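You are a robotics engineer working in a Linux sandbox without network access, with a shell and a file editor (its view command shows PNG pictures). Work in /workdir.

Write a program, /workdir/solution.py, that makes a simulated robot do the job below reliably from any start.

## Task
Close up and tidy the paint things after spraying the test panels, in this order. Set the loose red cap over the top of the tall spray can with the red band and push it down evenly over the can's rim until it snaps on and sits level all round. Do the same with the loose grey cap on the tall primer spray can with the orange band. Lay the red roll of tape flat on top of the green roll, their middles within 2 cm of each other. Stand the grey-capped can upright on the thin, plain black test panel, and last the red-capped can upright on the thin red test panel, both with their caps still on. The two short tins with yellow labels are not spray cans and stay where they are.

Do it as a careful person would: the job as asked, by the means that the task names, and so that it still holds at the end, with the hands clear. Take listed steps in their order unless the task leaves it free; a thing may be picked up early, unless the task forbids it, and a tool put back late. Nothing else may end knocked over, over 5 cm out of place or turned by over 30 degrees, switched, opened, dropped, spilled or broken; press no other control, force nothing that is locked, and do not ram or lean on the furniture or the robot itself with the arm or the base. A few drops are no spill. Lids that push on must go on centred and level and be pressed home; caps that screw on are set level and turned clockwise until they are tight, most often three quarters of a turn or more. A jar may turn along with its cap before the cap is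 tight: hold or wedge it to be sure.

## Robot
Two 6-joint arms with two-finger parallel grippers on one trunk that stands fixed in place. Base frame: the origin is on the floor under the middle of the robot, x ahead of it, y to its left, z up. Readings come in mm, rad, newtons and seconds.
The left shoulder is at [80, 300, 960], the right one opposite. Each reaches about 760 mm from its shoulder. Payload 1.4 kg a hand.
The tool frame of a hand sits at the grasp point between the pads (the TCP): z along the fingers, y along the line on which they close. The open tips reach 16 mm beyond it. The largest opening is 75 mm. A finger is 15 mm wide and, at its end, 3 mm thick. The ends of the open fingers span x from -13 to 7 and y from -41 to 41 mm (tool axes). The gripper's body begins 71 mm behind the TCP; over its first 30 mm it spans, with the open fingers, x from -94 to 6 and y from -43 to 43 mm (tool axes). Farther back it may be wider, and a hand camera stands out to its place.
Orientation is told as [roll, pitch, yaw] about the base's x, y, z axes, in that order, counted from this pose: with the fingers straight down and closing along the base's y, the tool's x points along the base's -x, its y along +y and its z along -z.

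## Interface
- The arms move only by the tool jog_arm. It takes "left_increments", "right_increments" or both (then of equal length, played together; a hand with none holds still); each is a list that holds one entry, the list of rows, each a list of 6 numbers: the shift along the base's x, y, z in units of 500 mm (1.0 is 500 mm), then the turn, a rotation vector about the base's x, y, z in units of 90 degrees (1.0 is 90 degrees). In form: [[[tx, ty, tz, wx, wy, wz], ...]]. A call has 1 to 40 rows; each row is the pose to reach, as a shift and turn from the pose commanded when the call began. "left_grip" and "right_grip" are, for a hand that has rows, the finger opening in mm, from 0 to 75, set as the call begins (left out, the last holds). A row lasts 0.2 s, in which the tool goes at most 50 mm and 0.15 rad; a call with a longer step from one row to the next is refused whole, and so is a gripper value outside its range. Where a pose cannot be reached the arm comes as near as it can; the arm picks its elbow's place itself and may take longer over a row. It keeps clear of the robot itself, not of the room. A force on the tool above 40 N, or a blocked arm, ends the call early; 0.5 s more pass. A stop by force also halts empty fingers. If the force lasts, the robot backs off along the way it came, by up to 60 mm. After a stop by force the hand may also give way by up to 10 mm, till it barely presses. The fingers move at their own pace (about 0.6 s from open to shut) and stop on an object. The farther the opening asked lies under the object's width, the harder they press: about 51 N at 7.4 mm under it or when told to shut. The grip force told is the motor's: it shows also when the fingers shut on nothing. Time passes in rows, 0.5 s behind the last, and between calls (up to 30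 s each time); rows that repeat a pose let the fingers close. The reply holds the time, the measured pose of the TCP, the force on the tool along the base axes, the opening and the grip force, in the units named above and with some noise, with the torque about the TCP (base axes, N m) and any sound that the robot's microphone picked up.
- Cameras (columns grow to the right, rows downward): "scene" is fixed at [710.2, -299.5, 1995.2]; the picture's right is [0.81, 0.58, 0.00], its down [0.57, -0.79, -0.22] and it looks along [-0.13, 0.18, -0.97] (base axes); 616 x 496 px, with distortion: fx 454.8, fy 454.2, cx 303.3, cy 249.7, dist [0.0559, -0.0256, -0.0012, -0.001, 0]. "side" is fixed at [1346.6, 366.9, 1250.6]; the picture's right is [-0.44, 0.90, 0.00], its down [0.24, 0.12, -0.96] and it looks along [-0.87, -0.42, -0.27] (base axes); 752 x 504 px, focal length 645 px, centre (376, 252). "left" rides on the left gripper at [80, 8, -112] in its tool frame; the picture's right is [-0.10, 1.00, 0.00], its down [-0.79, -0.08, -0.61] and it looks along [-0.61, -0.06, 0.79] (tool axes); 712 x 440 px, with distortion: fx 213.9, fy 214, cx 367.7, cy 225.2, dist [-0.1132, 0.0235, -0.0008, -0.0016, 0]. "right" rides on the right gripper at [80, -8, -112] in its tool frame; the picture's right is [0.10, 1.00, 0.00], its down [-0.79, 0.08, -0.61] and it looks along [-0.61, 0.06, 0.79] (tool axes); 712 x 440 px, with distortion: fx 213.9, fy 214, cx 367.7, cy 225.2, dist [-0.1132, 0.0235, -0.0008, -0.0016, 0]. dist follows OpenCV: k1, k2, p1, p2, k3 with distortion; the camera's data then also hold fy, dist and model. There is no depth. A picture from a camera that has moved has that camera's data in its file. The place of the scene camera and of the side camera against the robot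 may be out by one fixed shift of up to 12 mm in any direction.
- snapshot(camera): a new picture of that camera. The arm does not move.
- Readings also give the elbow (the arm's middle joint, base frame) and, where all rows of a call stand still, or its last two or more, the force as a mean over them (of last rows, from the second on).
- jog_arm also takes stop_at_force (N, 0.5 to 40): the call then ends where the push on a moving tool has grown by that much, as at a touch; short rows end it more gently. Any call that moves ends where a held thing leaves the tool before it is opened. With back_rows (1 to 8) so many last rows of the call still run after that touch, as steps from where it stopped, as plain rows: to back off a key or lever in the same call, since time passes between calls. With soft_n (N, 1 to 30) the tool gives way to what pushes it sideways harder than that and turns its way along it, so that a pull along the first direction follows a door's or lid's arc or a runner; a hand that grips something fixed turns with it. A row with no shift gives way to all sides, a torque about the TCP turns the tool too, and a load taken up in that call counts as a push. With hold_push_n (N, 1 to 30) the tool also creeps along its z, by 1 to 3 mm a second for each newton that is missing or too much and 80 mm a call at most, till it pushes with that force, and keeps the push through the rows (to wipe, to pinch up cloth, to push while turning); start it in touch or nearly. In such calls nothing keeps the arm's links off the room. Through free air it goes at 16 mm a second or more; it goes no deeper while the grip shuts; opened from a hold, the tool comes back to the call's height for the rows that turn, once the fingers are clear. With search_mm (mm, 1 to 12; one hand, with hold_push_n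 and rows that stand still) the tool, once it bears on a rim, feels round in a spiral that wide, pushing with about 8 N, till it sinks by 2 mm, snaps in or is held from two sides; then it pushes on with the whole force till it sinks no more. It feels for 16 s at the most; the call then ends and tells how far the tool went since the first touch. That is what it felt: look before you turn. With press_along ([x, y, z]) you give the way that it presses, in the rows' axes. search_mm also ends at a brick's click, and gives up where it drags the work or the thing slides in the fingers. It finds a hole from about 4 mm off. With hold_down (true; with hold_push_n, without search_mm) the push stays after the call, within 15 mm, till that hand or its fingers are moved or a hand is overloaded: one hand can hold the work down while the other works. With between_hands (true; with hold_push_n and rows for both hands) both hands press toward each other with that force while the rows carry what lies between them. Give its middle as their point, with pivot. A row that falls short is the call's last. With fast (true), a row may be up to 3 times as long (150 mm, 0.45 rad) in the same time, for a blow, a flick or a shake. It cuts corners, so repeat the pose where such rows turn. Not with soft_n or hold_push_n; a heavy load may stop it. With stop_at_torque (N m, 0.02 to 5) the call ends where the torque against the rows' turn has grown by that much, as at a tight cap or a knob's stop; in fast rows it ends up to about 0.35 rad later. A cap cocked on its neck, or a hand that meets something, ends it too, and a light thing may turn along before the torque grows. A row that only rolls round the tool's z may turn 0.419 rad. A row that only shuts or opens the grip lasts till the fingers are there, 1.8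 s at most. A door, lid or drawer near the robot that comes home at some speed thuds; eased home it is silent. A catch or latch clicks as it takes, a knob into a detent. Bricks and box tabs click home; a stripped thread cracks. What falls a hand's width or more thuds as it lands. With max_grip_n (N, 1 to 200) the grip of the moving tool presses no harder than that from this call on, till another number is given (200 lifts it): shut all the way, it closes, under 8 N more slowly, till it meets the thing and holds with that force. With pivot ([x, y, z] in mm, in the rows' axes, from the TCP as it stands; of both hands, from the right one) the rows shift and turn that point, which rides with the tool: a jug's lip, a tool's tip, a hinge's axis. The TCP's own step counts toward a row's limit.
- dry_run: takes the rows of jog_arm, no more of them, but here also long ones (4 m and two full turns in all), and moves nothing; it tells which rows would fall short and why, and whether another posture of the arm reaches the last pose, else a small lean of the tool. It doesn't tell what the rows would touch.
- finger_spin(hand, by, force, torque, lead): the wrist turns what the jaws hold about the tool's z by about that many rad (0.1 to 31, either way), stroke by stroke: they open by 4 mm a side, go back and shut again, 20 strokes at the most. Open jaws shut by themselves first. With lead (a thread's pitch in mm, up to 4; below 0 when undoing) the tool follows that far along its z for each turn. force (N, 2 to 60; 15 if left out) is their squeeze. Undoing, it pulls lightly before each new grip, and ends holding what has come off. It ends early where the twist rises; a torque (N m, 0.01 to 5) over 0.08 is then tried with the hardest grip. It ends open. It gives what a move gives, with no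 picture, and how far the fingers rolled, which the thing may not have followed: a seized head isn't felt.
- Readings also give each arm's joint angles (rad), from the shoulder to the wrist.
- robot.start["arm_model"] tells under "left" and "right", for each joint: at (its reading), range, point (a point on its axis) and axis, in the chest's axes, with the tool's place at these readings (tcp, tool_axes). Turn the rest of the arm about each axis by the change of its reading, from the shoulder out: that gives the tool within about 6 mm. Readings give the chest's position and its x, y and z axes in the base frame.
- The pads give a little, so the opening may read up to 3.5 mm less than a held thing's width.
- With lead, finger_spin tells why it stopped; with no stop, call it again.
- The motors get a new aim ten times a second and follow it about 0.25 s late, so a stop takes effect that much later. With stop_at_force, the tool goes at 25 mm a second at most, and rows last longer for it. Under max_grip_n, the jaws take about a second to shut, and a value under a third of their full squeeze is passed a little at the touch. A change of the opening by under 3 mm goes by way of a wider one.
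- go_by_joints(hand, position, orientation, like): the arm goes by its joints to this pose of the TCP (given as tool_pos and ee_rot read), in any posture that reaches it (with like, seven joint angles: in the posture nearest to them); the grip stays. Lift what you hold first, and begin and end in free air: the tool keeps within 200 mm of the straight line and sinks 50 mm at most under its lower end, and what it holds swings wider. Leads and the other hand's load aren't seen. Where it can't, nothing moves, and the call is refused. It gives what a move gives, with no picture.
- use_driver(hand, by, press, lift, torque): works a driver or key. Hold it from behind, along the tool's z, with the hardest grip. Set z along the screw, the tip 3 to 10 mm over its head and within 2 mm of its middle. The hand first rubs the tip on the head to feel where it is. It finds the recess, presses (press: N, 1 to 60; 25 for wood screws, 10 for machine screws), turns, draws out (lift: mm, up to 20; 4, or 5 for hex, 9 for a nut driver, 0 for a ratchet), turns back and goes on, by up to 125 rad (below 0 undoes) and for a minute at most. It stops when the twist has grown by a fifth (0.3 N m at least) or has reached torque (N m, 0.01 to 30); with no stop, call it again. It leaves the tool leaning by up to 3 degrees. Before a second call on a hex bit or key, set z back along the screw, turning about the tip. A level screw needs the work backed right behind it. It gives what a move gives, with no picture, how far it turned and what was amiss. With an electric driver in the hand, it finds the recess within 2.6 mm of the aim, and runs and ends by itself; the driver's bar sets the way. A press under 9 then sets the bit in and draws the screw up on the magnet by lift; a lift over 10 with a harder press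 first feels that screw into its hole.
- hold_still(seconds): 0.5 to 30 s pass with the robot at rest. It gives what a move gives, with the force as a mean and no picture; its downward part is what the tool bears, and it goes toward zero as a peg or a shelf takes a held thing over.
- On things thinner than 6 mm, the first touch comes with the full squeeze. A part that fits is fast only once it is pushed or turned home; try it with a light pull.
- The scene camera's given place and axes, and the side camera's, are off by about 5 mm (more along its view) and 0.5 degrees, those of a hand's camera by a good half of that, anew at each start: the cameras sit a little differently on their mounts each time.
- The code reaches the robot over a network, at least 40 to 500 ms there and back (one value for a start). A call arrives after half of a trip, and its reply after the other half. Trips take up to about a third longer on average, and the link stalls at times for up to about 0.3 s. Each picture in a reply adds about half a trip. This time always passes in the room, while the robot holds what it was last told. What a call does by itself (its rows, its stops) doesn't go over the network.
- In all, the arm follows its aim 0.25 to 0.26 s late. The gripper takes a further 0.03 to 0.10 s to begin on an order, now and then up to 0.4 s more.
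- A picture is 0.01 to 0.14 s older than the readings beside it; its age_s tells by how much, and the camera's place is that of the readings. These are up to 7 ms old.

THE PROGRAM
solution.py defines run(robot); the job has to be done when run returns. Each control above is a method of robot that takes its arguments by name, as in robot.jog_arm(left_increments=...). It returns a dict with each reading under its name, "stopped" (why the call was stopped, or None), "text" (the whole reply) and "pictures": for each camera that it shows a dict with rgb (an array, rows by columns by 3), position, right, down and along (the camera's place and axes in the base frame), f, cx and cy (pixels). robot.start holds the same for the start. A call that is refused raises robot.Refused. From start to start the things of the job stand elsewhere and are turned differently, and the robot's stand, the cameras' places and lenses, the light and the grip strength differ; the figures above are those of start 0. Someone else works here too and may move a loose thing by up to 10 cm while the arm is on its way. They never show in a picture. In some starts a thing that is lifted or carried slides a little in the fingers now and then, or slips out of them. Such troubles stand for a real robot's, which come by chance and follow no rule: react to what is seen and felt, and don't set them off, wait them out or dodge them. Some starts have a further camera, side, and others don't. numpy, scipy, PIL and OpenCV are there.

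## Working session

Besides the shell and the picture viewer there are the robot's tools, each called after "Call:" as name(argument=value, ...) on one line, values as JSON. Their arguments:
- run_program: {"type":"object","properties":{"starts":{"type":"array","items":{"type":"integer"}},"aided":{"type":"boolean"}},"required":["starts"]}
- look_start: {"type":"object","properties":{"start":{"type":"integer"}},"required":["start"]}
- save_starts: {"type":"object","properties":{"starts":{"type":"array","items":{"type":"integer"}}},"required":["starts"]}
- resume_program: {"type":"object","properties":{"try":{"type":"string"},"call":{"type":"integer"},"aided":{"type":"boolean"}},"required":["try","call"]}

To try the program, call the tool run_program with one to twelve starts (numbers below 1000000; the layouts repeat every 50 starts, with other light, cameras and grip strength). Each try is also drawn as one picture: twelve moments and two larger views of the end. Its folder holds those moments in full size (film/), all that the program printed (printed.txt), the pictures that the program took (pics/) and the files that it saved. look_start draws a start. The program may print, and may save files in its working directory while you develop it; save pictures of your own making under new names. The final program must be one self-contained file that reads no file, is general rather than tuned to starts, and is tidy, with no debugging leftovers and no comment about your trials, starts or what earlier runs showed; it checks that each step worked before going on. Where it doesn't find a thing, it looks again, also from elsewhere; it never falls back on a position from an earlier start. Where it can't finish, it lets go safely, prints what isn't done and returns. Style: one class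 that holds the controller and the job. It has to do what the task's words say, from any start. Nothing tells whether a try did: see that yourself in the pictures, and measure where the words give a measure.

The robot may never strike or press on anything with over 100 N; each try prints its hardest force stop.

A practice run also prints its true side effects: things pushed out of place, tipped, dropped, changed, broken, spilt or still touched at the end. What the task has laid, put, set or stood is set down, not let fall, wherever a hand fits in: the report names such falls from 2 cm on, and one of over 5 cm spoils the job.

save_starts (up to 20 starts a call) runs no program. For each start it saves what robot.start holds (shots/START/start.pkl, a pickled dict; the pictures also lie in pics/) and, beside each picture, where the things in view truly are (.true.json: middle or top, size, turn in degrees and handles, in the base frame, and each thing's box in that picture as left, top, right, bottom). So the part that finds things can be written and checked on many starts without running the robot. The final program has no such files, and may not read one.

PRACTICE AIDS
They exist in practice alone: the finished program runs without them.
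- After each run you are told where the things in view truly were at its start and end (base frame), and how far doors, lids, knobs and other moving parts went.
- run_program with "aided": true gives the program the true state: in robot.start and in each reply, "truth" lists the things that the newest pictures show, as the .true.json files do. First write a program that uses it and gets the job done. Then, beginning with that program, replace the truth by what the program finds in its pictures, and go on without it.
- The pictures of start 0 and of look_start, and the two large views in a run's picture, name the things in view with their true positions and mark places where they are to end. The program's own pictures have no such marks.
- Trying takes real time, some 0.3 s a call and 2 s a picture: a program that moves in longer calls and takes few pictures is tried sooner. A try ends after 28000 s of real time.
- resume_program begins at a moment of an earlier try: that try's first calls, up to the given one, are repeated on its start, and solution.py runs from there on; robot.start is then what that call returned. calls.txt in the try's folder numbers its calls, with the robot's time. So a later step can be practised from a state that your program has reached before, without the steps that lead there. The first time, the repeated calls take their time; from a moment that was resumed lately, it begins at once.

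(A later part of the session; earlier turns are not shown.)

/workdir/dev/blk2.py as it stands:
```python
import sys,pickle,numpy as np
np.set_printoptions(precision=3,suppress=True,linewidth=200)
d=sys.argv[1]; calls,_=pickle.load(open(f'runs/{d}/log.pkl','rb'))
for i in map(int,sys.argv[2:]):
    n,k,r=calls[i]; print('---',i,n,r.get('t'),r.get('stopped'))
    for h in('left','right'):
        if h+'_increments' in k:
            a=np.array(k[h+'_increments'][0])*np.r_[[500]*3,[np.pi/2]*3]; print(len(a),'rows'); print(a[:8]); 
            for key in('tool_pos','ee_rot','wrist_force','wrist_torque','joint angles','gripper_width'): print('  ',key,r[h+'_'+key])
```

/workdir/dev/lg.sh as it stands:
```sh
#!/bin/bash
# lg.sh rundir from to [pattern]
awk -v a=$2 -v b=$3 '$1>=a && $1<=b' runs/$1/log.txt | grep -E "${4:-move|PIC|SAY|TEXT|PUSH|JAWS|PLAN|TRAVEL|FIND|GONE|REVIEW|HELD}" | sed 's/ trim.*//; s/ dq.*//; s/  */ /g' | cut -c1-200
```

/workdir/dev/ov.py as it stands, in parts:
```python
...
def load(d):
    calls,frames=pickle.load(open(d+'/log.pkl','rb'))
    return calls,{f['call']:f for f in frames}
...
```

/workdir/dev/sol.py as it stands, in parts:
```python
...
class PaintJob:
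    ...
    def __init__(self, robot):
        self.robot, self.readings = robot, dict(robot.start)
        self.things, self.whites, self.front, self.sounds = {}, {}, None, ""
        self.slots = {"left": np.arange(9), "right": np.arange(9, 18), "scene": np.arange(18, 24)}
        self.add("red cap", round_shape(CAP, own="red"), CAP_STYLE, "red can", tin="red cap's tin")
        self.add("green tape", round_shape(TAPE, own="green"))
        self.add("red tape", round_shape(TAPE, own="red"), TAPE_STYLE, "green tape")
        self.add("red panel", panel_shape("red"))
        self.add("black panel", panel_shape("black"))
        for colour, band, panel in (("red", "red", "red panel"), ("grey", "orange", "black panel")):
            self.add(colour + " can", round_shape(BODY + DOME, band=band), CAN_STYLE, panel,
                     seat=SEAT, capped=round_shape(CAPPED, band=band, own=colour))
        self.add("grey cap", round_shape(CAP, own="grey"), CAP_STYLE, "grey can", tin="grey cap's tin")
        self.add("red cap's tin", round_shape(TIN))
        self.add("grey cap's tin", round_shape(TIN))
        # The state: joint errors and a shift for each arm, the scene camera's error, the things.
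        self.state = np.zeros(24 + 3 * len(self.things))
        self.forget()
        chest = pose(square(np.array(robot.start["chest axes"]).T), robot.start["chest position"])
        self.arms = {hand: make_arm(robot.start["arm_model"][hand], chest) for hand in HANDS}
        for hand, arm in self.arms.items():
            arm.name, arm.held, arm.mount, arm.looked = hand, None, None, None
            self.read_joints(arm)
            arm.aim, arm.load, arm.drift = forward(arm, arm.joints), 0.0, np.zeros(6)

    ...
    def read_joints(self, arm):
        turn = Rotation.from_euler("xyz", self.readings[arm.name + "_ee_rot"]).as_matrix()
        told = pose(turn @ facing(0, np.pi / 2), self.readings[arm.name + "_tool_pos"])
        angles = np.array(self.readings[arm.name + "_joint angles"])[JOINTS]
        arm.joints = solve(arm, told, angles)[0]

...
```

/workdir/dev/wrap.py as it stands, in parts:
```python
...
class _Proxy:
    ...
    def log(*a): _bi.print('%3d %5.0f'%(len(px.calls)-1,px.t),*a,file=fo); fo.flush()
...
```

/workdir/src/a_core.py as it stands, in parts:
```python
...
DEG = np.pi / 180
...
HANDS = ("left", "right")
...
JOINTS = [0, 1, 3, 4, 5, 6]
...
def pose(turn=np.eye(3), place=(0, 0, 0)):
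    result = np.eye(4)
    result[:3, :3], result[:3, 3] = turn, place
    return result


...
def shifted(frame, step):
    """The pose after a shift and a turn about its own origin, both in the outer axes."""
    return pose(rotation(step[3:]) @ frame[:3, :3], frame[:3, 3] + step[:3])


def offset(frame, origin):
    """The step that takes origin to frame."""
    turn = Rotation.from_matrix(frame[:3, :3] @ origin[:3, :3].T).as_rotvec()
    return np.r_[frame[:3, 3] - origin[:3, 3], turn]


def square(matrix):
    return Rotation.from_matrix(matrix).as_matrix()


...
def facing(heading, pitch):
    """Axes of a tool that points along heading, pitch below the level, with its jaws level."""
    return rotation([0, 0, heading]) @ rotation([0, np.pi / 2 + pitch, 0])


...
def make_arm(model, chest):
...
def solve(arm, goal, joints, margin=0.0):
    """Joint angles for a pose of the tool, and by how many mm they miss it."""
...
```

```bash
cd /workdir && cat dev/blk.py; python dev/blk2.py 022_start22 132 133; dev/lg.sh 022_start22 120 140
```

```text
import sys,pickle,numpy as np
sys.path.insert(0,'dev'); from sol import *
np.set_printoptions(precision=1,suppress=True,linewidth=200)
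calls,fr=pickle.load(open(sys.argv[1]+'/log.pkl','rb'))
st=calls[0][2]
def P(r,h): return pose(Rotation.from_euler('xyz',r[h+'_ee_rot']).as_matrix()@facing(0,np.pi/2),r[h+'_tool_pos'])
cmd={h:P(st,h) for h in HANDS}
for i,(n,k,r) in enumerate(calls):
    if n!='jog_arm': continue
    for h in HANDS:
        if h+'_increments' in k:
            rows=np.array(k[h+'_increments'][0])*np.repeat([500,90*DEG],3)
            cmd[h]=shifted(cmd[h],rows[-1]); e=offset(cmd[h],P(r,h))
            if i in map(int,sys.argv[2:]): print(i,h,'rows',len(rows),'first',rows[0,:3],rows[0,3:]/DEG,'last',rows[-1,:3],'cmd-meas',e[:3],e[3:]/DEG,'F',r[h+'_wrist_force'],r['stopped'],r['t'])
            if r['stopped']: cmd[h]=P(r,h)
--- 132 jog_arm 301.2 None
4 rows
[[0. 0. 0. 0. 0. 0.]
 [0. 0. 0. 0. 0. 0.]
 [0. 0. 0. 0. 0. 0.]
 [0. 0. 0. 0. 0. 0.]]
   tool_pos [633.0, 45.9, 965.0]
   ee_rot [-0.081, -1.327, -0.321]
   wrist_force [-4.5, 1.9, 0.9]
   wrist_torque [-0.01, -0.04, -0.02]
   joint angles [0.421, 0.632, 0.0, 1.618, -0.435, 1.588, 0.024]
   gripper_width 65.3
--- 133 jog_arm 303.6 stopped in row 6 (left hand): the arm was blocked; the commanded pose is now the measured one
6 rows
[[ 4.19  -1.871 29.23  -0.03  -0.066  0.   ]
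 [ 8.381 -3.742 58.459 -0.059 -0.132  0.   ]
 [ 7.889 -3.522 67.224 -0.059 -0.132  0.   ]
 [ 7.274 -3.247 77.679 -0.059 -0.132  0.   ]
 [ 6.754 -3.014 86.433 -0.059 -0.132  0.   ]
 [ 6.516 -2.907 90.103 -0.059 -0.133  0.   ]]
   tool_pos [626.2, 50.2, 968.1]
   ee_rot [-0.056, -1.241, -0.342]
   wrist_force [-0.9, -0.4, -1.4]
   wrist_torque [0.01, 0.09, 0.04]
   joint angles [0.419, 0.604, 0.0, 1.573, -0.276, 1.587, 0.024]
   gripper_width 65.3
120 274 move r 2 [ 626.9 -339.5 961. ] miss [ 0.5 -0.6 -5.7] [ 0. 0.5 -0.1] 
121 274 PIC right tool [ 627.8 -339.5 955.8] pitch 18.6
121 274 PLAN red can 25.3 left pitch 18 heading -23 cpu 0.1
122 281 move r 1 [ 350. -260. 1090.] miss [-2.2 0.1 3.8] [-0.2 -0.3 -0.2] 
122 281 TRAVEL cpu 0.3
123 287 move l 1 [483.9 118.4 984. ] miss [-1.3 1.7 -5.4] [ 0.5 1.1 -0.2] 
123 287 TRAVEL cpu 0.2
124 287 PIC scene
125 287 PIC left tool [482.2 119.6 978.8] pitch 19.1
126 292 move l 1 [561.7 83.3 959. ] miss [2.1 1.5 6.6] [-0.4 -1. 0.2] 
127 294 move l 1 [561.7 83.3 959. ] miss [-0.3 -1. -1.1] [0.1 0.4 0.1] 
128 294 PIC left tool [561.1 82.3 957.6] pitch 18.4
129 296 move l 1 [603.3 65.4 944. ] miss [-0.5 -0.5 0.4] [-0.1 0.1 -0.3] 
130 296 PIC left tool [602.5 64.9 944.6] pitch 18.0
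131 299 move l 1 [635.2 51.9 944. ] miss [1. 0.4 0.6] [ 0.1 -0.1 0.2] 
132 301 JAWS 0 65.3 [636. 51.8 944.6]
133 304 TEXT ['stops so far: 1', 'stopped in row 6 (left hand): the arm was blocked; the commanded pose is now the measured one']
133 304 SAY Setback: the left arm stopped in row 6 (left hand): the arm was blocked; the commanded pose is now the measured one.
134 306 TEXT ['stops so far: 1']
135 306 PIC scene
136 306 PIC left tool [628. 56.3 948.2] pitch 22.8
137 306 PIC right tool [ 347.8 -259.7 1095. ] pitch 41.5
137 306 HELD red can e0.73 c0.50 s0.0 h0.5 grip [ 4.2 -0. 3. ] [-54.5 0.1 -17.7] tilt [ 4.4 -2. ] err (array([-5. , 1.9, 1.2]), 5)
137 306 REVIEW False
138 312 TEXT ['stops so far: 1']
138 312 move l 1 [601.8 120.1 958. ] miss [-0.9 -3.1 -9.8] [ 0.2 1.2 -0.4] bur 1.16
139 314 TEXT ['stops so far: 1']
139 314 move l 1 [576.3 183.9 968.5] miss [ -5.9 6.2 -17. ] [0.5 3. 0.6] bur 1.63
140 317 TEXT ['stops so far: 1']
140 317 move l 1 [550.8 247.7 979. ] miss [-2.1 -0.3 -5.9] [-0. 1.2 -0.2] bur 1.68
```

```bash
cd /workdir && cat > dev/blk3.py <<'E'
import sys,pickle,glob,numpy as np
sys.path.insert(0,'dev'); from sol import *
np.set_printoptions(precision=2,suppress=True,linewidth=200)
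def P(r,h): return pose(Rotation.from_euler('xyz',r[h+'_ee_rot']).as_matrix()@facing(0,np.pi/2),r[h+'_tool_pos'])
R=[]
for d in sorted(glob.glob('runs/01[2-9]*')+glob.glob('runs/02*')):
    try: calls,fr=pickle.load(open(d+'/log.pkl','rb'))
    except Exception: continue
    st=calls[0][2]
    if 'arm_model' not in st: continue
    chest = pose(square(np.array(st["chest axes"]).T), st["chest position"])
    arms={h:make_arm(st['arm_model'][h],chest) for h in HANDS}
    cmd={h:P(st,h) for h in HANDS}; last=dict(cmd)
    for i,(n,k,r) in enumerate(calls):
        if n!='jog_arm': continue
        for h in HANDS:
            if h+'_increments' in k:
                rows=np.array(k[h+'_increments'][0])*np.repeat([500,90*DEG],3)
                s=r['stopped']; row=int(s.split('row ')[1].split()[0]) if s and 'row ' in s else len(rows)
                before=cmd[h]; cmd[h]=shifted(cmd[h],rows[row-1]); m=P(r,h); e=offset(cmd[h],m)
                q=np.array(r[h+'_joint angles'])[JOINTS]; qc,miss=solve(arms[h],cmd[h],q)
                mv=offset(m,last[h]); c=rows[row-1]
                R.append(dict(d=d[5:],i=i,n=len(rows),row=row,s=s,e=e,dq=qc-q,miss=miss,mv=mv,c=c,F=r[h+'_wrist_force'],e0=offset(before,last[h])))
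                last[h]=m
                if s: cmd[h]=m
pickle.dump(R,open('dev/blk.pkl','wb'))
print(len(R))
for x in R:
    if x['s']: print(x['d'],x['i'],x['row'],x['n'],'blk' if 'blocked' in x['s'] else x['s'][:60],'e %.0f %.2f'%(norm(x['e'][:3]),norm(x['e'][3:])),'dq',x['dq'],'cmd %.0f %.2f'%(norm(x['c'][:3]),norm(x['c'][3:])),'mv %.1f %.3f'%(norm(x['mv'][:3]),norm(x['mv'][3:])),'along %.2f'%(x['mv'][:3]@x['c'][:3]/(x['c'][:3]@x['c'][:3]+1e-9)))
E
OMP_NUM_THREADS=1 python dev/blk3.py
```

```text
4006
012_start3 99 9 19 stopped in row 9 (right hand): the held thing left the tool; e 53 0.21 dq [-0.06 -0.05  0.05 -0.    0.15  0.04] cmd 154 0.41 mv 142.0 0.247 along 0.79
015_start3 328 26 26 blk e 145 0.38 dq [-0.01  0.13 -0.06  0.31 -0.   -0.03] cmd 136 0.27 mv 21.3 0.027 along 0.16
015_start3 329 11 40 stopped in row 11 (left hand): the held thing left the tool; e 14 0.04 dq [ 0.   -0.05  0.12 -0.11 -0.01  0.01] cmd 76 0.15 mv 65.8 0.113 along 0.86
015_start7 149 3 3 blk e 106 0.32 dq [ 0.01 -0.04 -0.04 -0.23 -0.02  0.01] cmd 5 0.01 mv 20.1 0.078 along -3.60
015_start7 159 3 3 blk e 81 0.28 dq [ 0.01 -0.06  0.06 -0.28 -0.01  0.01] cmd 7 0.02 mv 44.0 0.127 along 4.52
015_start7 183 2 10 blk e 44 0.15 dq [-0.01 -0.1   0.17 -0.22 -0.05  0.05] cmd 75 0.15 mv 57.2 0.142 along -0.76
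015_start7 208 2 14 blk e 24 0.05 dq [-0.04 -0.07  0.22 -0.18 -0.05  0.05] cmd 77 0.17 mv 69.1 0.178 along -0.89
015_start7 213 3 18 blk e 94 0.21 dq [ 0.   -0.16  0.15 -0.2  -0.   -0.  ] cmd 58 0.14 mv 35.6 0.067 along -0.61
015_start7 226 7 7 blk e 86 0.26 dq [ 0.02 -0.06  0.02 -0.22 -0.05  0.03] cmd 12 0.13 mv 34.1 0.034 along -1.85
022_start22 133 6 6 blk e 83 0.22 dq [ 0.   -0.05 -0.05 -0.12  0.    0.  ] cmd 90 0.15 mv 8.6 0.086 along 0.03
022_start28 66 4 4 blk e 29 0.09 dq [ 0.   -0.02 -0.01 -0.06  0.   -0.  ] cmd 30 0.08 mv 0.8 0.002 along -0.00
022_start28 71 5 5 blk e 60 0.19 dq [ 0.   -0.05 -0.02 -0.11  0.    0.  ] cmd 74 0.02 mv 56.2 0.175 along 0.46
022_start28 336 4 4 blk e 7 0.01 dq [-0.   -0.02  0.04 -0.01 -0.   -0.01] cmd 36 0.12 mv 7.4 0.010 along 0.06
```

```bash
cd /workdir && cat > dev/blk4.py <<'E'
import pickle,numpy as np
from numpy.linalg import norm
np.set_printoptions(precision=2,suppress=True,linewidth=200)
R=pickle.load(open('dev/blk.pkl','rb'))
def sh(x): print(x['d'],x['i'],x['row'],x['n'],'BLK' if x['s'] else '   ','e %.0f %.2f'%(norm(x['e'][:3]),norm(x['e'][3:])),'e0 %.0f'%norm(x['e0'][:3]),'cmd %.0f %.2f'%(norm(x['c'][:3]),norm(x['c'][3:])),'mv %.1f %.3f'%(norm(x['mv'][:3]),norm(x['mv'][3:])),'along %.2f'%(x['mv'][:3]@x['c'][:3]/(x['c'][:3]@x['c'][:3]+1e-9)),'cz %.0f'%x['c'][2],'F',x['F'])
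ok=[x for x in R if not x['s']]
print('largest lag'); [sh(x) for x in sorted(ok,key=lambda x:-norm(x['e'][:3]))[:12]]
print('least moved with cmd>24'); [sh(x) for x in sorted([x for x in ok if norm(x['c'][:3])>24],key=lambda x:norm(x['mv'][:3]))[:14]]
print('least along with cmd>45'); [sh(x) for x in sorted([x for x in ok if norm(x['c'][:3])>45],key=lambda x:x['mv'][:3]@x['c'][:3]/(x['c'][:3]@x['c'][:3]))[:14]]
E
python dev/blk4.py
```

```text
largest lag
015_start7 323 40 40     e 308 0.95 e0 210 cmd 342 0.78 mv 7.5 0.013 along 0.01 cz 132 F [-3.9, 0.1, -4.9]
015_start7 324 15 15     e 298 0.97 e0 308 cmd 151 0.49 mv 162.3 0.474 along 1.07 cz -41 F [5.6, -1.2, -3.6]
015_start7 318 19 19     e 242 0.23 e0 203 cmd 1 0.00 mv 41.5 0.081 along -1.88 cz -0 F [-5.4, 0.5, -1.8]
015_start7 311 19 19     e 233 0.23 e0 192 cmd 1 0.00 mv 43.7 0.080 along -0.17 cz -0 F [-4.9, 0.5, -1.1]
015_start7 319 22 22     e 228 0.20 e0 242 cmd 1 0.00 mv 14.9 0.040 along 0.90 cz -0 F [-3.1, 0.4, -2.5]
015_start7 313 21 21     e 216 0.19 e0 233 cmd 1 0.00 mv 17.8 0.040 along -18.12 cz 0 F [0.7, -0.6, -2.9]
015_start7 321 19 19     e 210 0.17 e0 210 cmd 0 0.00 mv 1.0 0.002 along -1.51 cz 0 F [1.3, 0.0, -3.7]
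015_start7 320 22 22     e 210 0.17 e0 228 cmd 0 0.00 mv 19.5 0.033 along 0.81 cz 0 F [4.4, -0.8, -4.7]
015_start7 316 19 19     e 203 0.16 e0 200 cmd 3 0.01 mv 0.8 0.001 along -0.10 cz -2 F [2.0, -1.4, -6.0]
015_start7 315 18 18     e 200 0.15 e0 180 cmd 2 0.01 mv 23.1 0.041 along 8.38 cz 2 F [-3.9, 0.1, -4.6]
015_start7 299 16 16     e 194 0.19 e0 114 cmd 60 0.09 mv 22.7 0.052 along -0.37 cz -60 F [-4.1, 0.6, -1.6]
015_start7 309 18 18     e 194 0.16 e0 186 cmd 3 0.01 mv 6.9 0.016 along -1.92 cz -2 F [-5.8, 0.3, -4.2]
least moved with cmd>24
022_start21 35 4 4     e 27 0.08 e0 1 cmd 27 0.08 mv 0.5 0.003 along 0.02 cz 25 F [-4.2, 1.2, -3.8]
022_start29 34 24 24     e 1 0.01 e0 24 cmd 24 0.07 mv 0.6 0.011 along -0.02 cz 24 F [-10.6, 6.6, -3.5]
022_start30 30 4 4     e 1 0.00 e0 25 cmd 25 0.08 mv 0.8 0.004 along 0.03 cz -23 F [2.0, 0.1, -0.3]
015_start9 61 4 4     e 1 0.00 e0 27 cmd 27 0.08 mv 0.8 0.004 along 0.03 cz -26 F [-2.6, -1.8, -0.9]
021_start15 61 4 4     e 1 0.00 e0 25 cmd 25 0.08 mv 0.8 0.003 along 0.03 cz -24 F [-0.6, 0.3, -0.4]
015_start7 266 22 22     e 38 0.11 e0 95 cmd 72 0.01 mv 0.8 0.002 along 0.00 cz -9 F [4.0, -0.7, -6.3]
022_start30 29 4 4     e 25 0.08 e0 2 cmd 25 0.08 mv 0.8 0.004 along 0.03 cz 23 F [3.7, -0.9, -0.6]
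015_start11 30 4 4     e 28 0.08 e0 1 cmd 28 0.08 mv 0.8 0.005 along 0.03 cz 27 F [-4.0, 1.7, -4.5]
022_start25 29 4 4     e 1 0.00 e0 28 cmd 28 0.08 mv 0.9 0.003 along 0.03 cz -27 F [2.0, -1.4, 0.4]
015_start3 64 4 4     e 1 0.00 e0 26 cmd 26 0.08 mv 0.9 0.005 along 0.03 cz -24 F [1.8, 1.7, 1.1]
021_start3 62 4 4     e 26 0.08 e0 1 cmd 26 0.09 mv 0.9 0.003 along 0.03 cz 25 F [1.6, 1.3, -1.0]
022_start31 61 4 4     e 1 0.00 e0 26 cmd 26 0.08 mv 1.0 0.005 along 0.04 cz -25 F [-3.7, -0.6, -2.2]
022_start23 70 4 4     e 27 0.08 e0 1 cmd 28 0.09 mv 1.0 0.003 along 0.03 cz 27 F [-0.2, -0.4, -2.7]
021_start13 29 4 4     e 26 0.08 e0 1 cmd 27 0.09 mv 1.0 0.004 along 0.03 cz 25 F [2.2, -1.6, -2.3]
least along with cmd>45
015_start7 299 16 16     e 194 0.19 e0 114 cmd 60 0.09 mv 22.7 0.052 along -0.37 cz -60 F [-4.1, 0.6, -1.6]
015_start7 188 18 18     e 72 0.03 e0 0 cmd 69 0.03 mv 15.8 0.054 along -0.01 cz 4 F [10.6, -1.3, -6.1]
015_start7 266 22 22     e 38 0.11 e0 95 cmd 72 0.01 mv 0.8 0.002 along 0.00 cz -9 F [4.0, -0.7, -6.3]
015_start7 295 22 22     e 171 0.14 e0 161 cmd 70 0.01 mv 1.2 0.005 along 0.01 cz 5 F [5.2, -0.4, -5.2]
015_start7 263 17 17     e 95 0.12 e0 34 cmd 70 0.00 mv 11.9 0.007 along 0.01 cz -1 F [-3.3, 0.9, -6.7]
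015_start7 323 40 40     e 308 0.95 e0 210 cmd 342 0.78 mv 7.5 0.013 along 0.01 cz 132 F [-3.9, 0.1, -4.9]
012_start5 116 2 2     e 16 0.03 e0 34 cmd 51 0.15 mv 1.6 0.000 along 0.03 cz -48 F [0.5, -1.0, 3.6]
021_start19 177 6 6     e 18 0.06 e0 35 cmd 55 0.19 mv 2.0 0.009 along 0.03 cz -51 F [0.4, 0.2, 1.2]
021_start17 159 6 6     e 22 0.06 e0 39 cmd 63 0.19 mv 2.3 0.008 along 0.03 cz -58 F [1.6, 0.4, 2.5]
012_start4 130 2 2     e 12 0.01 e0 36 cmd 49 0.14 mv 1.7 0.003 along 0.04 cz -46 F [0.4, 0.2, 4.8]
015_start9 120 6 6     e 22 0.06 e0 37 cmd 61 0.19 mv 2.3 0.009 along 0.04 cz -57 F [-3.1, 0.0, 3.9]
021_start18 140 6 6     e 23 0.06 e0 39 cmd 64 0.19 mv 2.5 0.008 along 0.04 cz -62 F [4.5, -1.9, 1.8]
021_start17 128 6 6     e 22 0.06 e0 39 cmd 64 0.19 mv 2.6 0.009 along 0.04 cz -60 F [3.1, 0.5, 1.9]
021_start14 114 6 6     e 20 0.06 e0 36 cmd 58 0.19 mv 2.8 0.008 along 0.04 cz -54 F [0.2, -0.1, 2.2]
```

```bash
cd /workdir && for d in runs/021* runs/022*; do echo -n "${d#runs/}: "; grep -E "move.*bur|PLAN (red|grey) can|slid" $d/log.txt | sed -E 's/.*PLAN (red|grey) can [-0-9.]+ (left|right) pitch ([0-9]+).*/| \1 \2 p\3/; s/.*bur ([-0-9.]+).*/\1/; s/.*slid.*/SLID/' | tr '\n' ' ' | cut -c1-250; echo; done
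```

```text
021_start12: | grey right p18 1.20 1.18 1.14 1.14 1.14 1.14 1.13 1.18 1.05 1.10 1.05 | red left p18 1.17 SLID | red left p18 1.14 1.09 1.13 1.20 1.06 1.10 1.08 

021_start13: | grey right p18 1.14 1.11 1.22 1.15 1.15 1.17 1.11 1.10 1.09 | red left p18 1.16 1.17 1.15 1.11 1.17 1.24 1.22 1.17 1.15 1.10 

021_start14: | grey right p18 1.19 1.07 1.18 1.15 1.15 1.20 1.11 1.12 1.15 | red left p18 1.22 1.21 1.21 1.15 1.25 1.23 1.16 1.11 1.14 1.12 

021_start15: | grey right p18 1.21 1.11 1.19 1.18 1.21 1.19 1.09 1.08 1.08 | red left p18 1.26 1.23 1.21 1.12 1.14 1.22 1.14 1.09 1.07 

021_start16: | grey right p18 1.21 1.10 1.13 1.19 1.15 1.14 1.12 1.06 1.02 1.02 1.06 | red left p18 1.22 1.18 1.19 1.15 1.20 1.14 1.05 1.08 1.05 

021_start17: | grey right p18 1.19 1.07 1.16 1.11 1.19 1.16 1.09 1.06 1.05 | red left p18 1.23 1.23 1.25 1.22 1.31 1.25 1.19 1.15 1.14 1.12 

021_start18: | grey right p18 1.17 1.16 1.17 1.12 1.18 1.11 1.10 1.13 1.09 1.08 1.01 | red left p18 1.25 1.22 1.21 1.15 1.14 1.14 1.09 1.07 1.08 

021_start19: | grey right p18 1.28 SLID | grey right p18 1.21 1.17 1.12 1.12 1.14 1.22 1.15 1.08 1.07 1.08 | red left p18 1.25 1.21 1.17 1.10 1.17 1.11 1.23 1.17 1.18 1.15 

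021_start20: | grey right p18 1.14 1.19 1.10 1.11 1.19 1.18 1.12 1.05 1.05 1.07 | red left p18 1.18 1.17 1.22 1.10 1.09 1.15 1.08 1.15 1.12 

021_start21: 
021_start3: | grey right p18 1.22 1.26 1.22 1.23 1.22 1.14 1.16 1.25 1.18 | red left p18 1.17 1.18 1.10 1.14 1.16 1.20 1.10 1.10 0.95 

021_start7: | grey right p18 1.28 1.20 1.17 1.22 1.17 1.16 1.15 1.15 1.10 1.07 1.08 | red left p18 1.21 1.22 1.13 1.18 1.15 1.12 1.08 1.09 1.10 

022_start21: | grey right p18 1.21 1.12 1.18 1.15 1.16 1.13 1.19 1.13 1.10 1.08 | red left p18 1.20 1.19 1.13 1.12 1.15 1.25 1.16 1.15 1.19 

022_start22: | grey right p18 1.16 1.14 1.18 1.15 1.17 1.09 1.05 1.03 | red left p18 1.16 1.63 1.68 1.61 1.60 1.61 1.55 1.60 1.58 1.54 

022_start23: | grey right p18 1.19 1.09 1.07 1.13 1.14 0.50 SLID | grey right p14 | grey right p14 | grey right p14 | grey right p14 | grey right p14 | grey right p14 | grey right p14 | grey right p14 | grey right p14 

022_start24: | grey right p18 1.16 1.12 1.05 1.10 1.14 1.13 1.14 1.13 1.12 1.07 1.01 1.02 1.02 | red left p18 1.22 1.19 1.13 1.12 1.17 1.18 1.09 1.13 1.06 

022_start25: | grey right p18 1.18 1.17 1.16 1.21 1.17 1.14 1.24 1.27 1.17 1.14 1.14 | red left p18 1.21 1.20 1.14 1.13 1.09 1.07 1.14 1.13 0.95 

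022_start26: | grey right p18 1.19 1.11 1.13 1.11 1.13 1.21 1.21 1.13 1.11 1.08 | red left p18 1.15 1.14 1.16 1.05 1.02 1.19 1.20 1.19 1.11 

022_start27: | grey right p18 1.20 1.19 1.19 1.17 1.21 1.11 1.06 1.07 1.08 1.09 | red left p18 1.20 1.21 1.18 1.11 1.15 1.13 1.19 1.14 

022_start28: 
022_start29: | grey right p18 0.66 1.00 1.08 1.02 1.06 1.06 1.00 0.68 SLID | red left p18 1.11 1.24 1.23 1.18 1.17 1.17 1.13 1.09 1.09 1.08 

022_start30: | grey right p18 1.21 1.19 1.21 1.11 1.19 1.20 1.12 1.16 1.13 1.12 1.09 | red left p18 1.16 1.10 1.08 1.15 1.02 1.21 1.19 1.21 1.20 

022_start31: | grey right p18 1.18 1.18 1.17 1.15 1.19 1.13 1.10 1.08 1.06 | red left p18 1.19 1.20 1.14 1.10 1.14 1.24 1.15 1.08 1.10 1.14 1.16 

022_start32: | grey right p18 1.22 1.17 1.09 1.17 1.28 1.25 1.27 1.15 1.13 1.16 | red left p18 1.22 1.22 1.19 1.18 1.12 1.14 1.18 1.09 1.11 1.11 
```

```bash
cd /workdir && grep -n "SAY" runs/022_start23/log.txt | head -2; awk '$2>=215 && $2<=268' runs/022_start23/log.txt | grep -E "move|PIC|SAY|TEXT|PUSH|JAWS|PLAN|TRAVEL|FIND|GONE|REVIEW|HELD|TILT" | sed 's/ trim.*//; s/ dq.*//; s/  */ /g' | cut -c1-190 | head -60
```

```text
328:119   247 SAY Setback: the grey can has slid down in the fingers.
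351:123   250 SAY Setback: there is no room or reach to move the grey can.
102 215 move r 1 [ 508.5 -113.9 959. ] miss [-0.5 -0.4 -2.6] [0. 0.2 0.1] 
103 215 PIC right tool [ 508.9 -114.6 956.7] pitch 18.1
104 218 move r 1 [549.7 -96.7 944. ] miss [-2.7 0. 1.2] [-0.1 0.1 -0.1] 
105 219 move r 1 [549.7 -96.7 944. ] miss [ 0.4 0.2 -0.9] [ 0. 0. -0.3] 
106 219 PIC right tool [550.3 -96.2 943. ] pitch 18.0
107 222 move r 1 [581.5 -83.5 944. ] miss [ 1. -0.2 0.3] [ 0.2 -0.1 0.2] 
108 223 JAWS 0 65.1 [582.8 -83.9 945.1]
109 225 move r 1 [582.8 -83.9 980.1] miss [-1.3 0. -7.9] [-0.5 1.1 0.1] bur 1.19
110 225 PIC right tool [581.6 -83.8 972.1] pitch 18.9
110 225 HELD grey can e0.70 c0.50 s0.0 h0.5 grip [4.4 0. 2.2] [-54.6 0.1 -17.4] tilt [1.2 0.4] err (array([1.2, 9.5, 3.2]), 2)
111 231 move r 1 [ 525.7 -107. 1014.4] miss [ 0.4 -0.4 4. ] [ 0.3 -0.6 -0.1] bur 1.09
112 233 move r 1 [ 520.5 -175. 1014.4] miss [1. 0.8 1.2] [-0.1 -0.2 0.3] bur 1.07
113 235 move r 1 [ 515.3 -243. 1014.4] miss [-2.2 0.5 -3.2] [ 0.1 0.4 -0.3] bur 1.13
114 237 move r 1 [ 510.2 -311.1 1014.4] miss [0.6 0.2 0.6] [0.1 0.1 0.2] bur 1.14
115 239 move r 1 [ 505. -379.1 1014.4] miss [ 7.3 -0.7 18.9] [-0.7 -4.1 0.3] bur 0.50
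117 243 PUSH (0,) -0.6 [ 572.6 -393.5 1032. ]
118 245 JAWS 75 74.8 [ 572.5 -392.8 1032.1]
119 247 move r 2 [ 493.6 -379.2 1047.1] miss [0.7 0.6 0. ] [ 0.2 -0.1 -0.3] 
119 247 SAY Setback: the grey can has slid down in the fingers.
121 250 PIC scene
122 250 PIC left tool [ 347.1 261.2 1093. ] pitch 41.6
123 250 PIC right tool [ 494.4 -378.8 1046.9] pitch 10.7
123 250 GONE black panel 3
123 250 FIND black panel True 0.40 [ 650.7 -410.5 850. ] [ 8.7 10.5] cpu 11.1
123 250 REVIEW True
123 250 PLAN grey can -29.8 right pitch 14 heading -11 cpu 2.0
123 250 SAY Setback: there is no room or reach to move the grey can.
125 268 PIC scene
126 268 PIC left tool [ 347.5 262. 1094.4] pitch 41.2
127 268 PIC right tool [ 496.5 -376.2 1048.9] pitch 10.3
127 268 REVIEW False
127 268 PLAN grey can -31.0 right pitch 14 heading -11 cpu 1.9
127 268 SAY Setback: there is no room or reach to move the grey can.
```

```bash
cd /workdir && cat >> dev/blk4.py <<'E'
print('ratio')
ok2=[x for x in ok if not x['d'].startswith('015_start7') and norm(x['e'][:3])>26 and norm(x['e'][:3])-norm(x['e0'][:3])>12]
f=lambda x:(norm(x['e'][:3])-norm(x['e0'][:3]))/norm(x['c'][:3])
for x in sorted(ok2,key=lambda x:-norm(x['e'][:3]))[:8]: print('%.2f'%f(x),end=' '); sh(x)
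print()
for x in sorted([x for x in ok2 if norm(x['e'][:3])>28.5],key=lambda x:-f(x))[:22]: print('%.2f'%f(x),end=' '); sh(x)
E
python dev/blk4.py | sed -n '/ratio/,$p'
```

```text
ratio
0.90 022_start28 334 25 25     e 164 0.49 e0 61 cmd 115 0.12 mv 22.0 0.425 along 0.11 cz -114 F [-5.5, -0.6, 14.2]
0.68 021_start7 108 6 6     e 70 0.17 e0 7 cmd 93 0.14 mv 16.5 0.034 along 0.17 cz 92 F [-0.5, -0.3, -7.6]
0.73 012_start0 152 4 4     e 70 0.17 e0 8 cmd 86 0.13 mv 8.6 0.045 along 0.09 cz 85 F [-8.3, 2.8, -6.5]
0.68 021_start19 111 6 6     e 68 0.17 e0 7 cmd 90 0.14 mv 16.0 0.036 along 0.18 cz 90 F [1.1, 0.2, -7.1]
0.75 012_start5 131 4 4     e 68 0.17 e0 6 cmd 82 0.13 mv 8.9 0.042 along 0.10 cz 81 F [-0.2, -0.7, -8.1]
0.62 022_start29 135 6 6     e 67 0.15 e0 7 cmd 96 0.15 mv 21.9 0.015 along 0.23 cz 96 F [7.8, -2.8, -5.1]
0.66 022_start27 99 6 6     e 67 0.16 e0 6 cmd 92 0.15 mv 20.1 0.029 along 0.21 cz 92 F [-0.3, 0.2, -7.2]
0.67 015_start11 243 6 6     e 67 0.16 e0 5 cmd 91 0.14 mv 20.3 0.020 along 0.22 cz 91 F [-0.7, -0.8, -7.2]

1.41 015_start1 119 3 3     e 54 0.14 e0 42 cmd 9 0.02 mv 7.3 0.020 along -0.32 cz 7 F [-2.0, -0.3, -3.5]
1.04 015_start3 132 3 3     e 50 0.14 e0 35 cmd 14 0.01 mv 1.2 0.012 along -0.08 cz 14 F [-0.4, -1.0, -6.8]
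0.97 020_start11 34 4 4     e 30 0.09 e0 1 cmd 30 0.09 mv 1.0 0.004 along 0.03 cz 29 F [-3.4, 2.0, -2.6]
0.96 021_start15 31 4 4     e 29 0.08 e0 1 cmd 30 0.09 mv 1.6 0.003 along 0.03 cz 29 F [-8.9, 4.5, -6.4]
0.96 022_start29 63 4 4     e 32 0.09 e0 0 cmd 33 0.09 mv 1.4 0.003 along 0.04 cz 33 F [-7.5, -1.3, -5.7]
0.96 022_start27 61 4 4     e 31 0.09 e0 1 cmd 32 0.10 mv 1.2 0.004 along 0.03 cz 31 F [-7.0, -3.2, -5.1]
0.95 022_start32 37 4 4     e 29 0.08 e0 1 cmd 29 0.09 mv 1.0 0.004 along 0.03 cz 28 F [-2.8, 1.5, -4.6]
0.95 022_start31 31 4 4     e 30 0.09 e0 0 cmd 31 0.09 mv 1.1 0.002 along 0.03 cz 30 F [-3.1, 1.6, -2.6]
0.95 015_start1 33 4 4     e 29 0.08 e0 1 cmd 30 0.09 mv 1.2 0.002 along 0.04 cz 29 F [-2.7, 1.4, -2.8]
0.94 021_start7 66 4 4     e 32 0.09 e0 1 cmd 33 0.09 mv 1.6 0.005 along 0.05 cz 32 F [2.7, 1.7, -2.3]
0.94 021_start19 68 4 4     e 30 0.08 e0 0 cmd 31 0.08 mv 1.5 0.004 along 0.05 cz 31 F [-2.8, 1.1, -3.7]
0.94 020_start11 70 4 4     e 29 0.08 e0 2 cmd 30 0.08 mv 1.8 0.003 along 0.06 cz 29 F [-6.4, -2.9, -2.6]
0.94 021_start18 64 4 4     e 30 0.09 e0 0 cmd 31 0.09 mv 1.3 0.003 along 0.04 cz 31 F [-1.7, -1.8, -2.9]
0.94 020_start1 34 4 4     e 30 0.09 e0 2 cmd 31 0.09 mv 1.8 0.005 along 0.06 cz 30 F [-0.4, 0.0, -4.2]
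0.94 021_start16 65 4 4     e 30 0.09 e0 1 cmd 31 0.09 mv 1.7 0.005 along 0.05 cz 30 F [-2.7, -2.1, -5.4]
0.93 021_start20 30 4 4     e 30 0.09 e0 0 cmd 32 0.09 mv 1.6 0.002 along 0.05 cz 31 F [4.9, -1.9, -0.6]
0.93 021_start19 31 4 4     e 30 0.08 e0 1 cmd 31 0.09 mv 2.0 0.005 along 0.06 cz 31 F [7.8, -2.8, -1.0]
0.93 022_start22 31 4 4     e 29 0.09 e0 0 cmd 31 0.09 mv 2.4 0.004 along 0.07 cz 31 F [1.4, -2.1, -2.1]
0.93 021_start18 35 4 4     e 31 0.09 e0 2 cmd 31 0.09 mv 1.2 0.005 along 0.04 cz 30 F [-5.0, 0.4, -4.1]
0.92 022_start29 35 4 4     e 35 0.09 e0 1 cmd 37 0.11 mv 2.8 0.008 along 0.07 cz 37 F [11.2, -6.0, 0.0]
0.92 021_start16 32 4 4     e 30 0.08 e0 1 cmd 31 0.09 mv 1.6 0.005 along 0.05 cz 31 F [-1.7, -1.0, -2.2]
0.92 022_start21 67 4 4     e 29 0.09 e0 1 cmd 30 0.09 mv 1.0 0.001 along 0.03 cz 29 F [-4.9, -2.3, -4.9]
```

```bash
cd /workdir && awk '$1>=126 && $1<=162' runs/022_start22/log.txt | grep -E "move|PUSH|JAWS|HELD" | sed 's/  */ /g' | cut -c1-200; echo; awk '$1>=133 && $1<=160' runs/022_start29/log.txt | grep -E "move|PUSH|JAWS|HELD|SAY" | sed 's/  */ /g' | cut -c1-200 | head -5
```

```text
126 292 move l 1 [561.7 83.3 959. ] miss [2.1 1.5 6.6] [-0.4 -1. 0.2] trim [ 0.4 -1.9 -2. 1. 6.9 -0.9]
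127 294 move l 1 [561.7 83.3 959. ] miss [-0.3 -1. -1.1] [0.1 0.4 0.1] trim [ 0.6 -0.9 -0.9 -0.3 0.6 -2.3]
129 296 move l 1 [603.3 65.4 944. ] miss [-0.5 -0.5 0.4] [-0.1 0.1 -0.3] trim [ 1.4 -0.3 -1. 1.7 -1.3 1.4]
131 299 move l 1 [635.2 51.9 944. ] miss [1. 0.4 0.6] [ 0.1 -0.1 0.2] trim [ 0.7 -0.8 -1.7 1.7 1.5 -3. ]
132 301 JAWS 0 65.3 [636. 51.8 944.6]
137 306 HELD red can e0.73 c0.50 s0.0 h0.5 grip [ 4.2 -0. 3. ] [-54.5 0.1 -17.7] tilt [ 4.4 -2. ] err (array([-5. , 1.9, 1.2]), 5)
138 312 move l 1 [601.8 120.1 958. ] miss [-0.9 -3.1 -9.8] [ 0.2 1.2 -0.4] bur 1.16 trim [ 0.2 3.6 10.5 -3.1 -19.5 7.7]
139 314 move l 1 [576.3 183.9 968.5] miss [ -5.9 6.2 -17. ] [0.5 3. 0.6] bur 1.63 trim [ 3.7 -2.2 29.5 -12.5 -73.9 -1.7]
140 317 move l 1 [550.8 247.7 979. ] miss [-2.1 -0.3 -5.9] [-0. 1.2 -0.2] bur 1.68 trim [ 4.2 -1.4 30.1 -10.5 -80.2 2.9]
141 319 move l 1 [525.2 311.5 989.5] miss [-0.6 0.7 -4.7] [-0.2 0.8 0. ] bur 1.61 trim [ 3. -1.7 27.4 -4.4 -73.5 2.2]
143 319 HELD red can e0.66 c0.50 s0.0 h0.5 grip [4.4 0. 2.9] [-54.5 0.1 -17.7] tilt [0.8 0.3] err (array([-6.4, 4. , 2.9]), 1)
144 324 move l 1 [595.3 313.3 984.6] miss [-4.3 1. -4.5] [-0.2 0.8 0.4] bur 1.60 trim [ 6.3 -2.3 27.3 1.7 -74.3 -4.4]
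145 324 HELD red can e0.70 c0.50 s0.0 h0.5 grip [4.3 0.1 2.5] [-54.5 0.2 -17.7] tilt [0.8 0.2] err (array([-9.1, 3.6, -4.5]), 1)
146 326 move l 1 [595.5 313.2 969.3] miss [-1.4 0.7 -4. ] [ 0.1 0.9 -0.2] bur 1.61 trim [ 5.8 -2. 26.9 -1.5 -75.8 0.6]
147 328 move l 1 [595.5 313.2 969.3] miss [-1.6 -0.8 -4.8] [-0.1 0.5 -0.1] bur 1.55 trim [ 5.7 -0.8 26.5 -0.3 -68.4 2.8]
148 329 move l 1 [595.5 313.2 969.3] miss [-2.1 0.6 -5.3] [-0.1 0.7 0.3] bur 1.60 trim [ 6.3 -1.3 29. 1.7 -73.6 -2.1]
149 331 move l 1 [595.5 313.2 969.3] miss [-0.8 -1.2 -2.8] [ 0.1 0.6 -0.4] bur 1.58 trim [ 5.4 0.1 26.8 -1.5 -71.7 4.5]
150 331 HELD red can e0.71 c0.50 s0.0 h0.5 grip [4.2 0.1 2.6] [-54.5 0.2 -17.7] tilt [ 0.6 -0.1] err (array([-8.4, 3.3, -2.4]), 1)
151 334 move l 1 [595. 313.6 949.3] miss [ 0.2 1.3 -0.8] [-0.2 0.3 0.1] bur 1.54 trim [ 4.4 -1.4 23.8 2.1 -65.8 2.2]
152 336 PUSH (2,) 4.2 [594.7 314.9 944.4]
153 338 PUSH (0,) -0.6 [595.7 315.1 944.9]
154 340 JAWS 75 74.9 [595.7 313.9 946.8]
155 343 move l 2 [515.7 312. 961.8] miss [ -5.2 1.7 -27. ] [-0.1 0.3 0. ] trim [ 3.9 -0.7 24.4 -0.3 2. -1. ]
157 350 move l 1 [ 350. 260. 1090.] miss [-0.3 0.4 0.1] [ 0. -0.5 -0.2] trim [ 4.8 -2. 24.9 -1.8 9.5 0.2]

133 306 move l 1 [689.5 -25. 944. ] miss [-1.5 -0.4 0.3] [-0.2 0.4 0. ] trim [ 1.4 -0.6 -2.8 5.4 6. 0.7]
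134 308 JAWS 0 65.5 [689. -25.6 944.5]
135 310 move l 1 [689. -25.6 979.5] miss [ -0.9 0.2 -13. ] [0.4 0.8 0. ] bur 1.11 trim [ 0.2 0.1 10.4 -5.7 -12.8 -2.9]
136 310 HELD red can e0.71 c0.50 s0.0 h0.5 grip [3.4 0. 3.9] [-54.3 -0.3 -18.2] tilt [ 0.8 -0.5] err (array([-0.6, 5. , 4.7]), 2)
137 315 move l 1 [628.9 5.1 962.4] miss [-0.7 -0. -2.4] [ 0.4 0.7 -0.1] bur 1.24 trim [ 0.2 -0.2 13.5 -13.9 -27.3 -0.8]
```

```bash
cd /workdir && awk '$2>=170 && $2<=300' runs/022_start29/log.txt | grep -E "move|PIC|SAY|TEXT|PUSH|JAWS|PLAN|TRAVEL|FIND|GONE|REVIEW|HELD|TILT|red tape" | grep -v "red tape . ok.*h0" | sed 's/ trim.*//; s/ dq.*//; s/  */ /g' | cut -c1-170 | head -125
```

```text
 65 171 JAWS 75 75.2 [ 715.4 -165.6 1025.8]
 66 174 move r 2 [ 656.7 -177.7 1060.8] miss [ 1.1 -0.9 -2.9] [-0.1 0.3 -0.1] 
 67 174 PIC right tool [ 657.8 -178.4 1057.7] pitch 20.0
 67 174 PLAN red tape 25.7 right pitch 57 heading -23 cpu 0.5
 68 180 move r 1 [ 549. -502.9 970.2] miss [-0.4 0.2 5. ] [ 0.2 -0.5 0.2] 
 68 180 TRAVEL cpu 0.6
 69 180 PIC scene
 70 180 PIC right tool [ 548.4 -503.2 975.3] pitch 56.5
 70 180 red tape r ok e0.89 c0.97 s1.0 h1.0 err [0.8 1.8] 
 71 184 move r 1 [ 567.1 -511.3 925.2] miss [0.5 0. 1.9] [ 0.2 -0.2 -0.1] 
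 72 184 PIC right tool [ 567.7 -511.4 927. ] pitch 56.8
 72 184 red tape r ok e0.89 c0.97 s0.5 h1.0 err [1.2 2.5] 
 73 187 move r 1 [ 577.8 -515.5 894.2] miss [-1.3 0.3 -1.8] [-0.1 0.3 -0.3] 
 74 187 PIC right tool [ 576.4 -515.3 892.5] pitch 57.2
 74 187 red tape r ok e0.88 c0.96 s1.1 h1.0 err [2. 3.5] 
 75 189 move r 1 [ 578.5 -515.3 894.2] miss [ 0.1 -0.2 -1.5] [0.1 0.2 0.1] 
 76 189 PIC right tool [ 578.5 -515.4 892.8] pitch 57.1
 76 189 red tape r ok e0.88 c0.96 s0.4 h1.0 err [2.3 2.9] 
 77 192 move r 1 [ 582.1 -516.9 870.2] miss [-0.1 1.7 1.1] [-0. 0.1 0.1] 
 78 194 JAWS 0 60.7 [ 582.7 -515.5 871.9]
 79 196 move r 1 [ 582.7 -515.5 906.9] miss [-3.1 1.5 -8.8] [ 0.6 1.4 -0.1] 
 80 196 PIC right tool [ 579.4 -514. 897.9] pitch 58.2
 80 196 HELD red tape e0.86 c0.95 s0.0 h0.9 grip [ 4.9 0.2 11.9] [-31.4 0.1 -48. ] tilt [ 1.3 -0.6] err (array([1.5, 1.4, 0.2]), 1)
 81 201 move r 1 [ 497.1 -290.5 946.6] miss [ 2.6 -3.1 4.5] [-0.3 -0.5 -0.2] 
 81 201 TRAVEL cpu 0.4
 82 201 PIC scene
 83 201 PIC right tool [ 499.3 -293.7 950.9] pitch 56.3
 83 201 HELD red tape e0.81 c0.95 s0.0 h0.9 grip [ 4.7 0.2 12.1] [-31.3 0. -48. ] tilt [-0.6 0.3] err (array([ 1.1, 2.6, -1.8]), 1)
 84 206 move r 1 [ 517. -290.5 926.8] miss [0.3 2.5 1.6] [-0.1 -0.3 0.2] 
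 85 206 PIC right tool [ 517.2 -288.4 928.4] pitch 56.5
 85 206 HELD red tape e0.85 c0.95 s0.0 h0.9 grip [ 4.7 0.2 12.1] [-31.3 0.1 -48. ] tilt [-0.3 0.2] err (array([ 0.9, 1.9, -0.3]), 1)
 86 209 move r 1 [ 517.1 -290.4 909.7] miss [ 0.2 -0.4 1.3] [ 0.3 -0. -0.3] 
 87 209 PIC right tool [ 517.2 -291. 911. ] pitch 56.8
 87 209 HELD red tape e0.81 c0.95 s0.0 h0.9 grip [ 4.5 0.2 12.3] [-31.3 0.1 -48. ] tilt [-0. -0.3] err (array([ 1.1, 0.4, -0.8]), 0)
 88 213 move r 1 [ 516.6 -291.4 891.8] miss [-0.2 -1.1 -0.1] [-0.1 -0. -0.2] 
 89 214 PUSH (2,) 1.0 [ 515.6 -291.8 890.6]
 90 216 PUSH (0,) -0.8 [ 515.7 -291.2 891.4]
 91 218 JAWS 75 74.6 [ 515.7 -291.3 891.3]
 92 220 move r 2 [ 500.7 -291.6 946.3] miss [-0.2 -1. -3.9] [ 0. 0.5 -0.1] 
 93 220 PIC right tool [ 500.5 -292.9 942.3] pitch 57.3
 93 220 red tape r ok e0.88 c0.97 s0.4 h0.9 err [0.7 1. ] 
 93 220 PLAN grey can 23.1 right pitch 18 heading 12 cpu 0.2
 94 226 move r 1 [ 551.7 -199.1 984. ] miss [-0.4 1.6 3.4] [-0.2 -0.3 -0.1] 
 94 226 TRAVEL cpu 0.3
 95 226 PIC scene
 96 226 PIC right tool [ 551.2 -197.7 987.2] pitch 17.8
 97 231 move r 1 [ 635.5 -181.1 959. ] miss [-0.3 0. 0.8] [ 0.1 0.1 -0. ] 
 98 231 PIC right tool [ 635.1 -181.2 960.1] pitch 17.9
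 99 234 move r 1 [ 679.9 -171.8 944. ] miss [ 2.2 -0.9 1.1] [ 0.1 -0.1 -0.1] 
100 236 move r 1 [ 679.9 -171.8 944. ] miss [-0.4 0.9 -2.1] [0. 0.2 0.2] 
101 236 PIC right tool [ 679.5 -171.3 941.6] pitch 18.1
102 239 move r 1 [ 713.7 -164.7 944. ] miss [-1.9 0.1 3.8] [-0. -0.2 0. ] 
103 240 move r 1 [ 713.7 -164.7 944. ] miss [ 0.7 0.3 -0.5] [-0. -0. 0.1] 
104 242 JAWS 0 65.3 [ 714.5 -164.4 943.3]
105 244 move r 1 [ 714.5 -164.4 978.3] miss [5.8 0.6 6. ] [ 0.6 -2.1 -0.1] bur 0.66
106 244 PIC right tool [ 718.7 -164.7 988.8] pitch 15.8
106 244 HELD grey can e0.54 c0.50 s0.0 h0.5 grip [11.6 0.4 -9.5] [-55. -0. -16.1] tilt [-0.4 -0.3] err (array([ 0.6, 1.3, 38.2]), 0)
107 250 move r 1 [ 654.9 -177. 1003. ] miss [ -1.5 0.8 -17. ] [-0.4 2.3 0.1] bur 1.00
108 253 move r 1 [ 591.2 -190. 1018. ] miss [-1.9 -1.3 -0.7] [-0.2 0.5 -0.4] bur 1.08
109 255 move r 1 [ 577.6 -277.2 1018. ] miss [0.6 0.3 1.1] [-0. -0.4 0.4] bur 1.02
110 257 move r 1 [ 564.1 -364.4 1018. ] miss [-1.4 1.9 -0.8] [-0.1 0.2 0.2] bur 1.06
111 259 move r 1 [ 623.6 -372. 993. ] miss [-2.3 -0.5 1.5] [-0.1 0.1 0. ] bur 1.06
111 259 TRAVEL cpu 2.5
112 259 PIC scene
112 259 red tape s ok e0.64 c0.25 s2.7 h1.0 err [1.8 5.4] 
113 259 PIC right tool [ 621.2 -372.7 994.6] pitch 16.3
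113 259 HELD grey can e0.53 c0.50 s0.0 h0.4 grip [13. 0.4 -9.3] [-55. -0.1 -16.1] tilt [0. 0.] err (array([ 0.7, 0.2, 34.7]), 0)
114 265 move r 1 [ 693.4 -380.8 989.4] miss [ 1. -0. 4.] [ 0.2 -0.4 -0.1] bur 1.00
115 265 PIC right tool [ 694.3 -381.1 993.2] pitch 15.8
115 265 HELD grey can e0.48 c0.50 s0.0 h0.4 grip [11.6 0.4 -9.3] [-55. -0.2 -16.1] tilt [-0.5 -0.2] err (array([ 1.3, 3.9, 40.5]), 0)
116 267 move r 1 [ 692.9 -380.7 973.1] miss [ 4.2 -0.3 17.5] [-0.1 -2.2 -0.1] bur 0.68
118 271 PUSH (0,) 0.0 [ 697.7 -380.3 989.4]
119 273 JAWS 75 75.0 [ 697.3 -381.4 990.2]
120 276 move r 2 [ 617.9 -371.2 1005.2] miss [ 2.2 0.6 -3.3] [0. 0.2 0.1] 
120 276 SAY Setback: the grey can has slid down in the fingers.
122 278 PIC scene
123 278 PIC left tool [ 348.9 260.7 1099.8] pitch 40.5
124 278 PIC right tool [ 620.2 -370.7 1001.6] pitch 13.6
124 278 red tape s ok e0.67 c0.25 s0.5 h1.0 err [2.2 6.1] 
124 278 red tape l ok e0.75 c0.06 s2.4 h0.4 err [2.2 6.2] 
124 278 REVIEW False
124 278 PLAN red can 23.7 left pitch 18 heading -27 cpu 0.1
125 288 move r 1 [ 350. -260. 1090.] miss [-1.9 0. 4.2] [-0.2 -0.4 -0.2] 
125 288 TRAVEL cpu 0.3
126 294 move l 1 [543.9 50.3 984. ] miss [ 0.5 0.6 -4.7] [0.2 1. 0.3] 
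126 294 TRAVEL cpu 0.3
127 294 PIC scene
127 294 red tape s ok e0.66 c0.25 s0.1 h1.0 err [2.6 7. ] 
128 294 PIC left tool [544.4 51. 979.6] pitch 18.9
128 294 red tape l -- e0.09 c0.32 s3.2 h1.0 err [2.5 7.1] 
129 299 move l 1 [619.9 11.5 959. ] miss [0.1 0.3 4.1] [-0.1 -0.5 -0.1] 
130 299 PIC left tool [619.9 12.2 963.2] pitch 17.5
130 299 red tape l -- e0.33 c0.35 s5.0 h0.7 err [2.5 7.1] 
```

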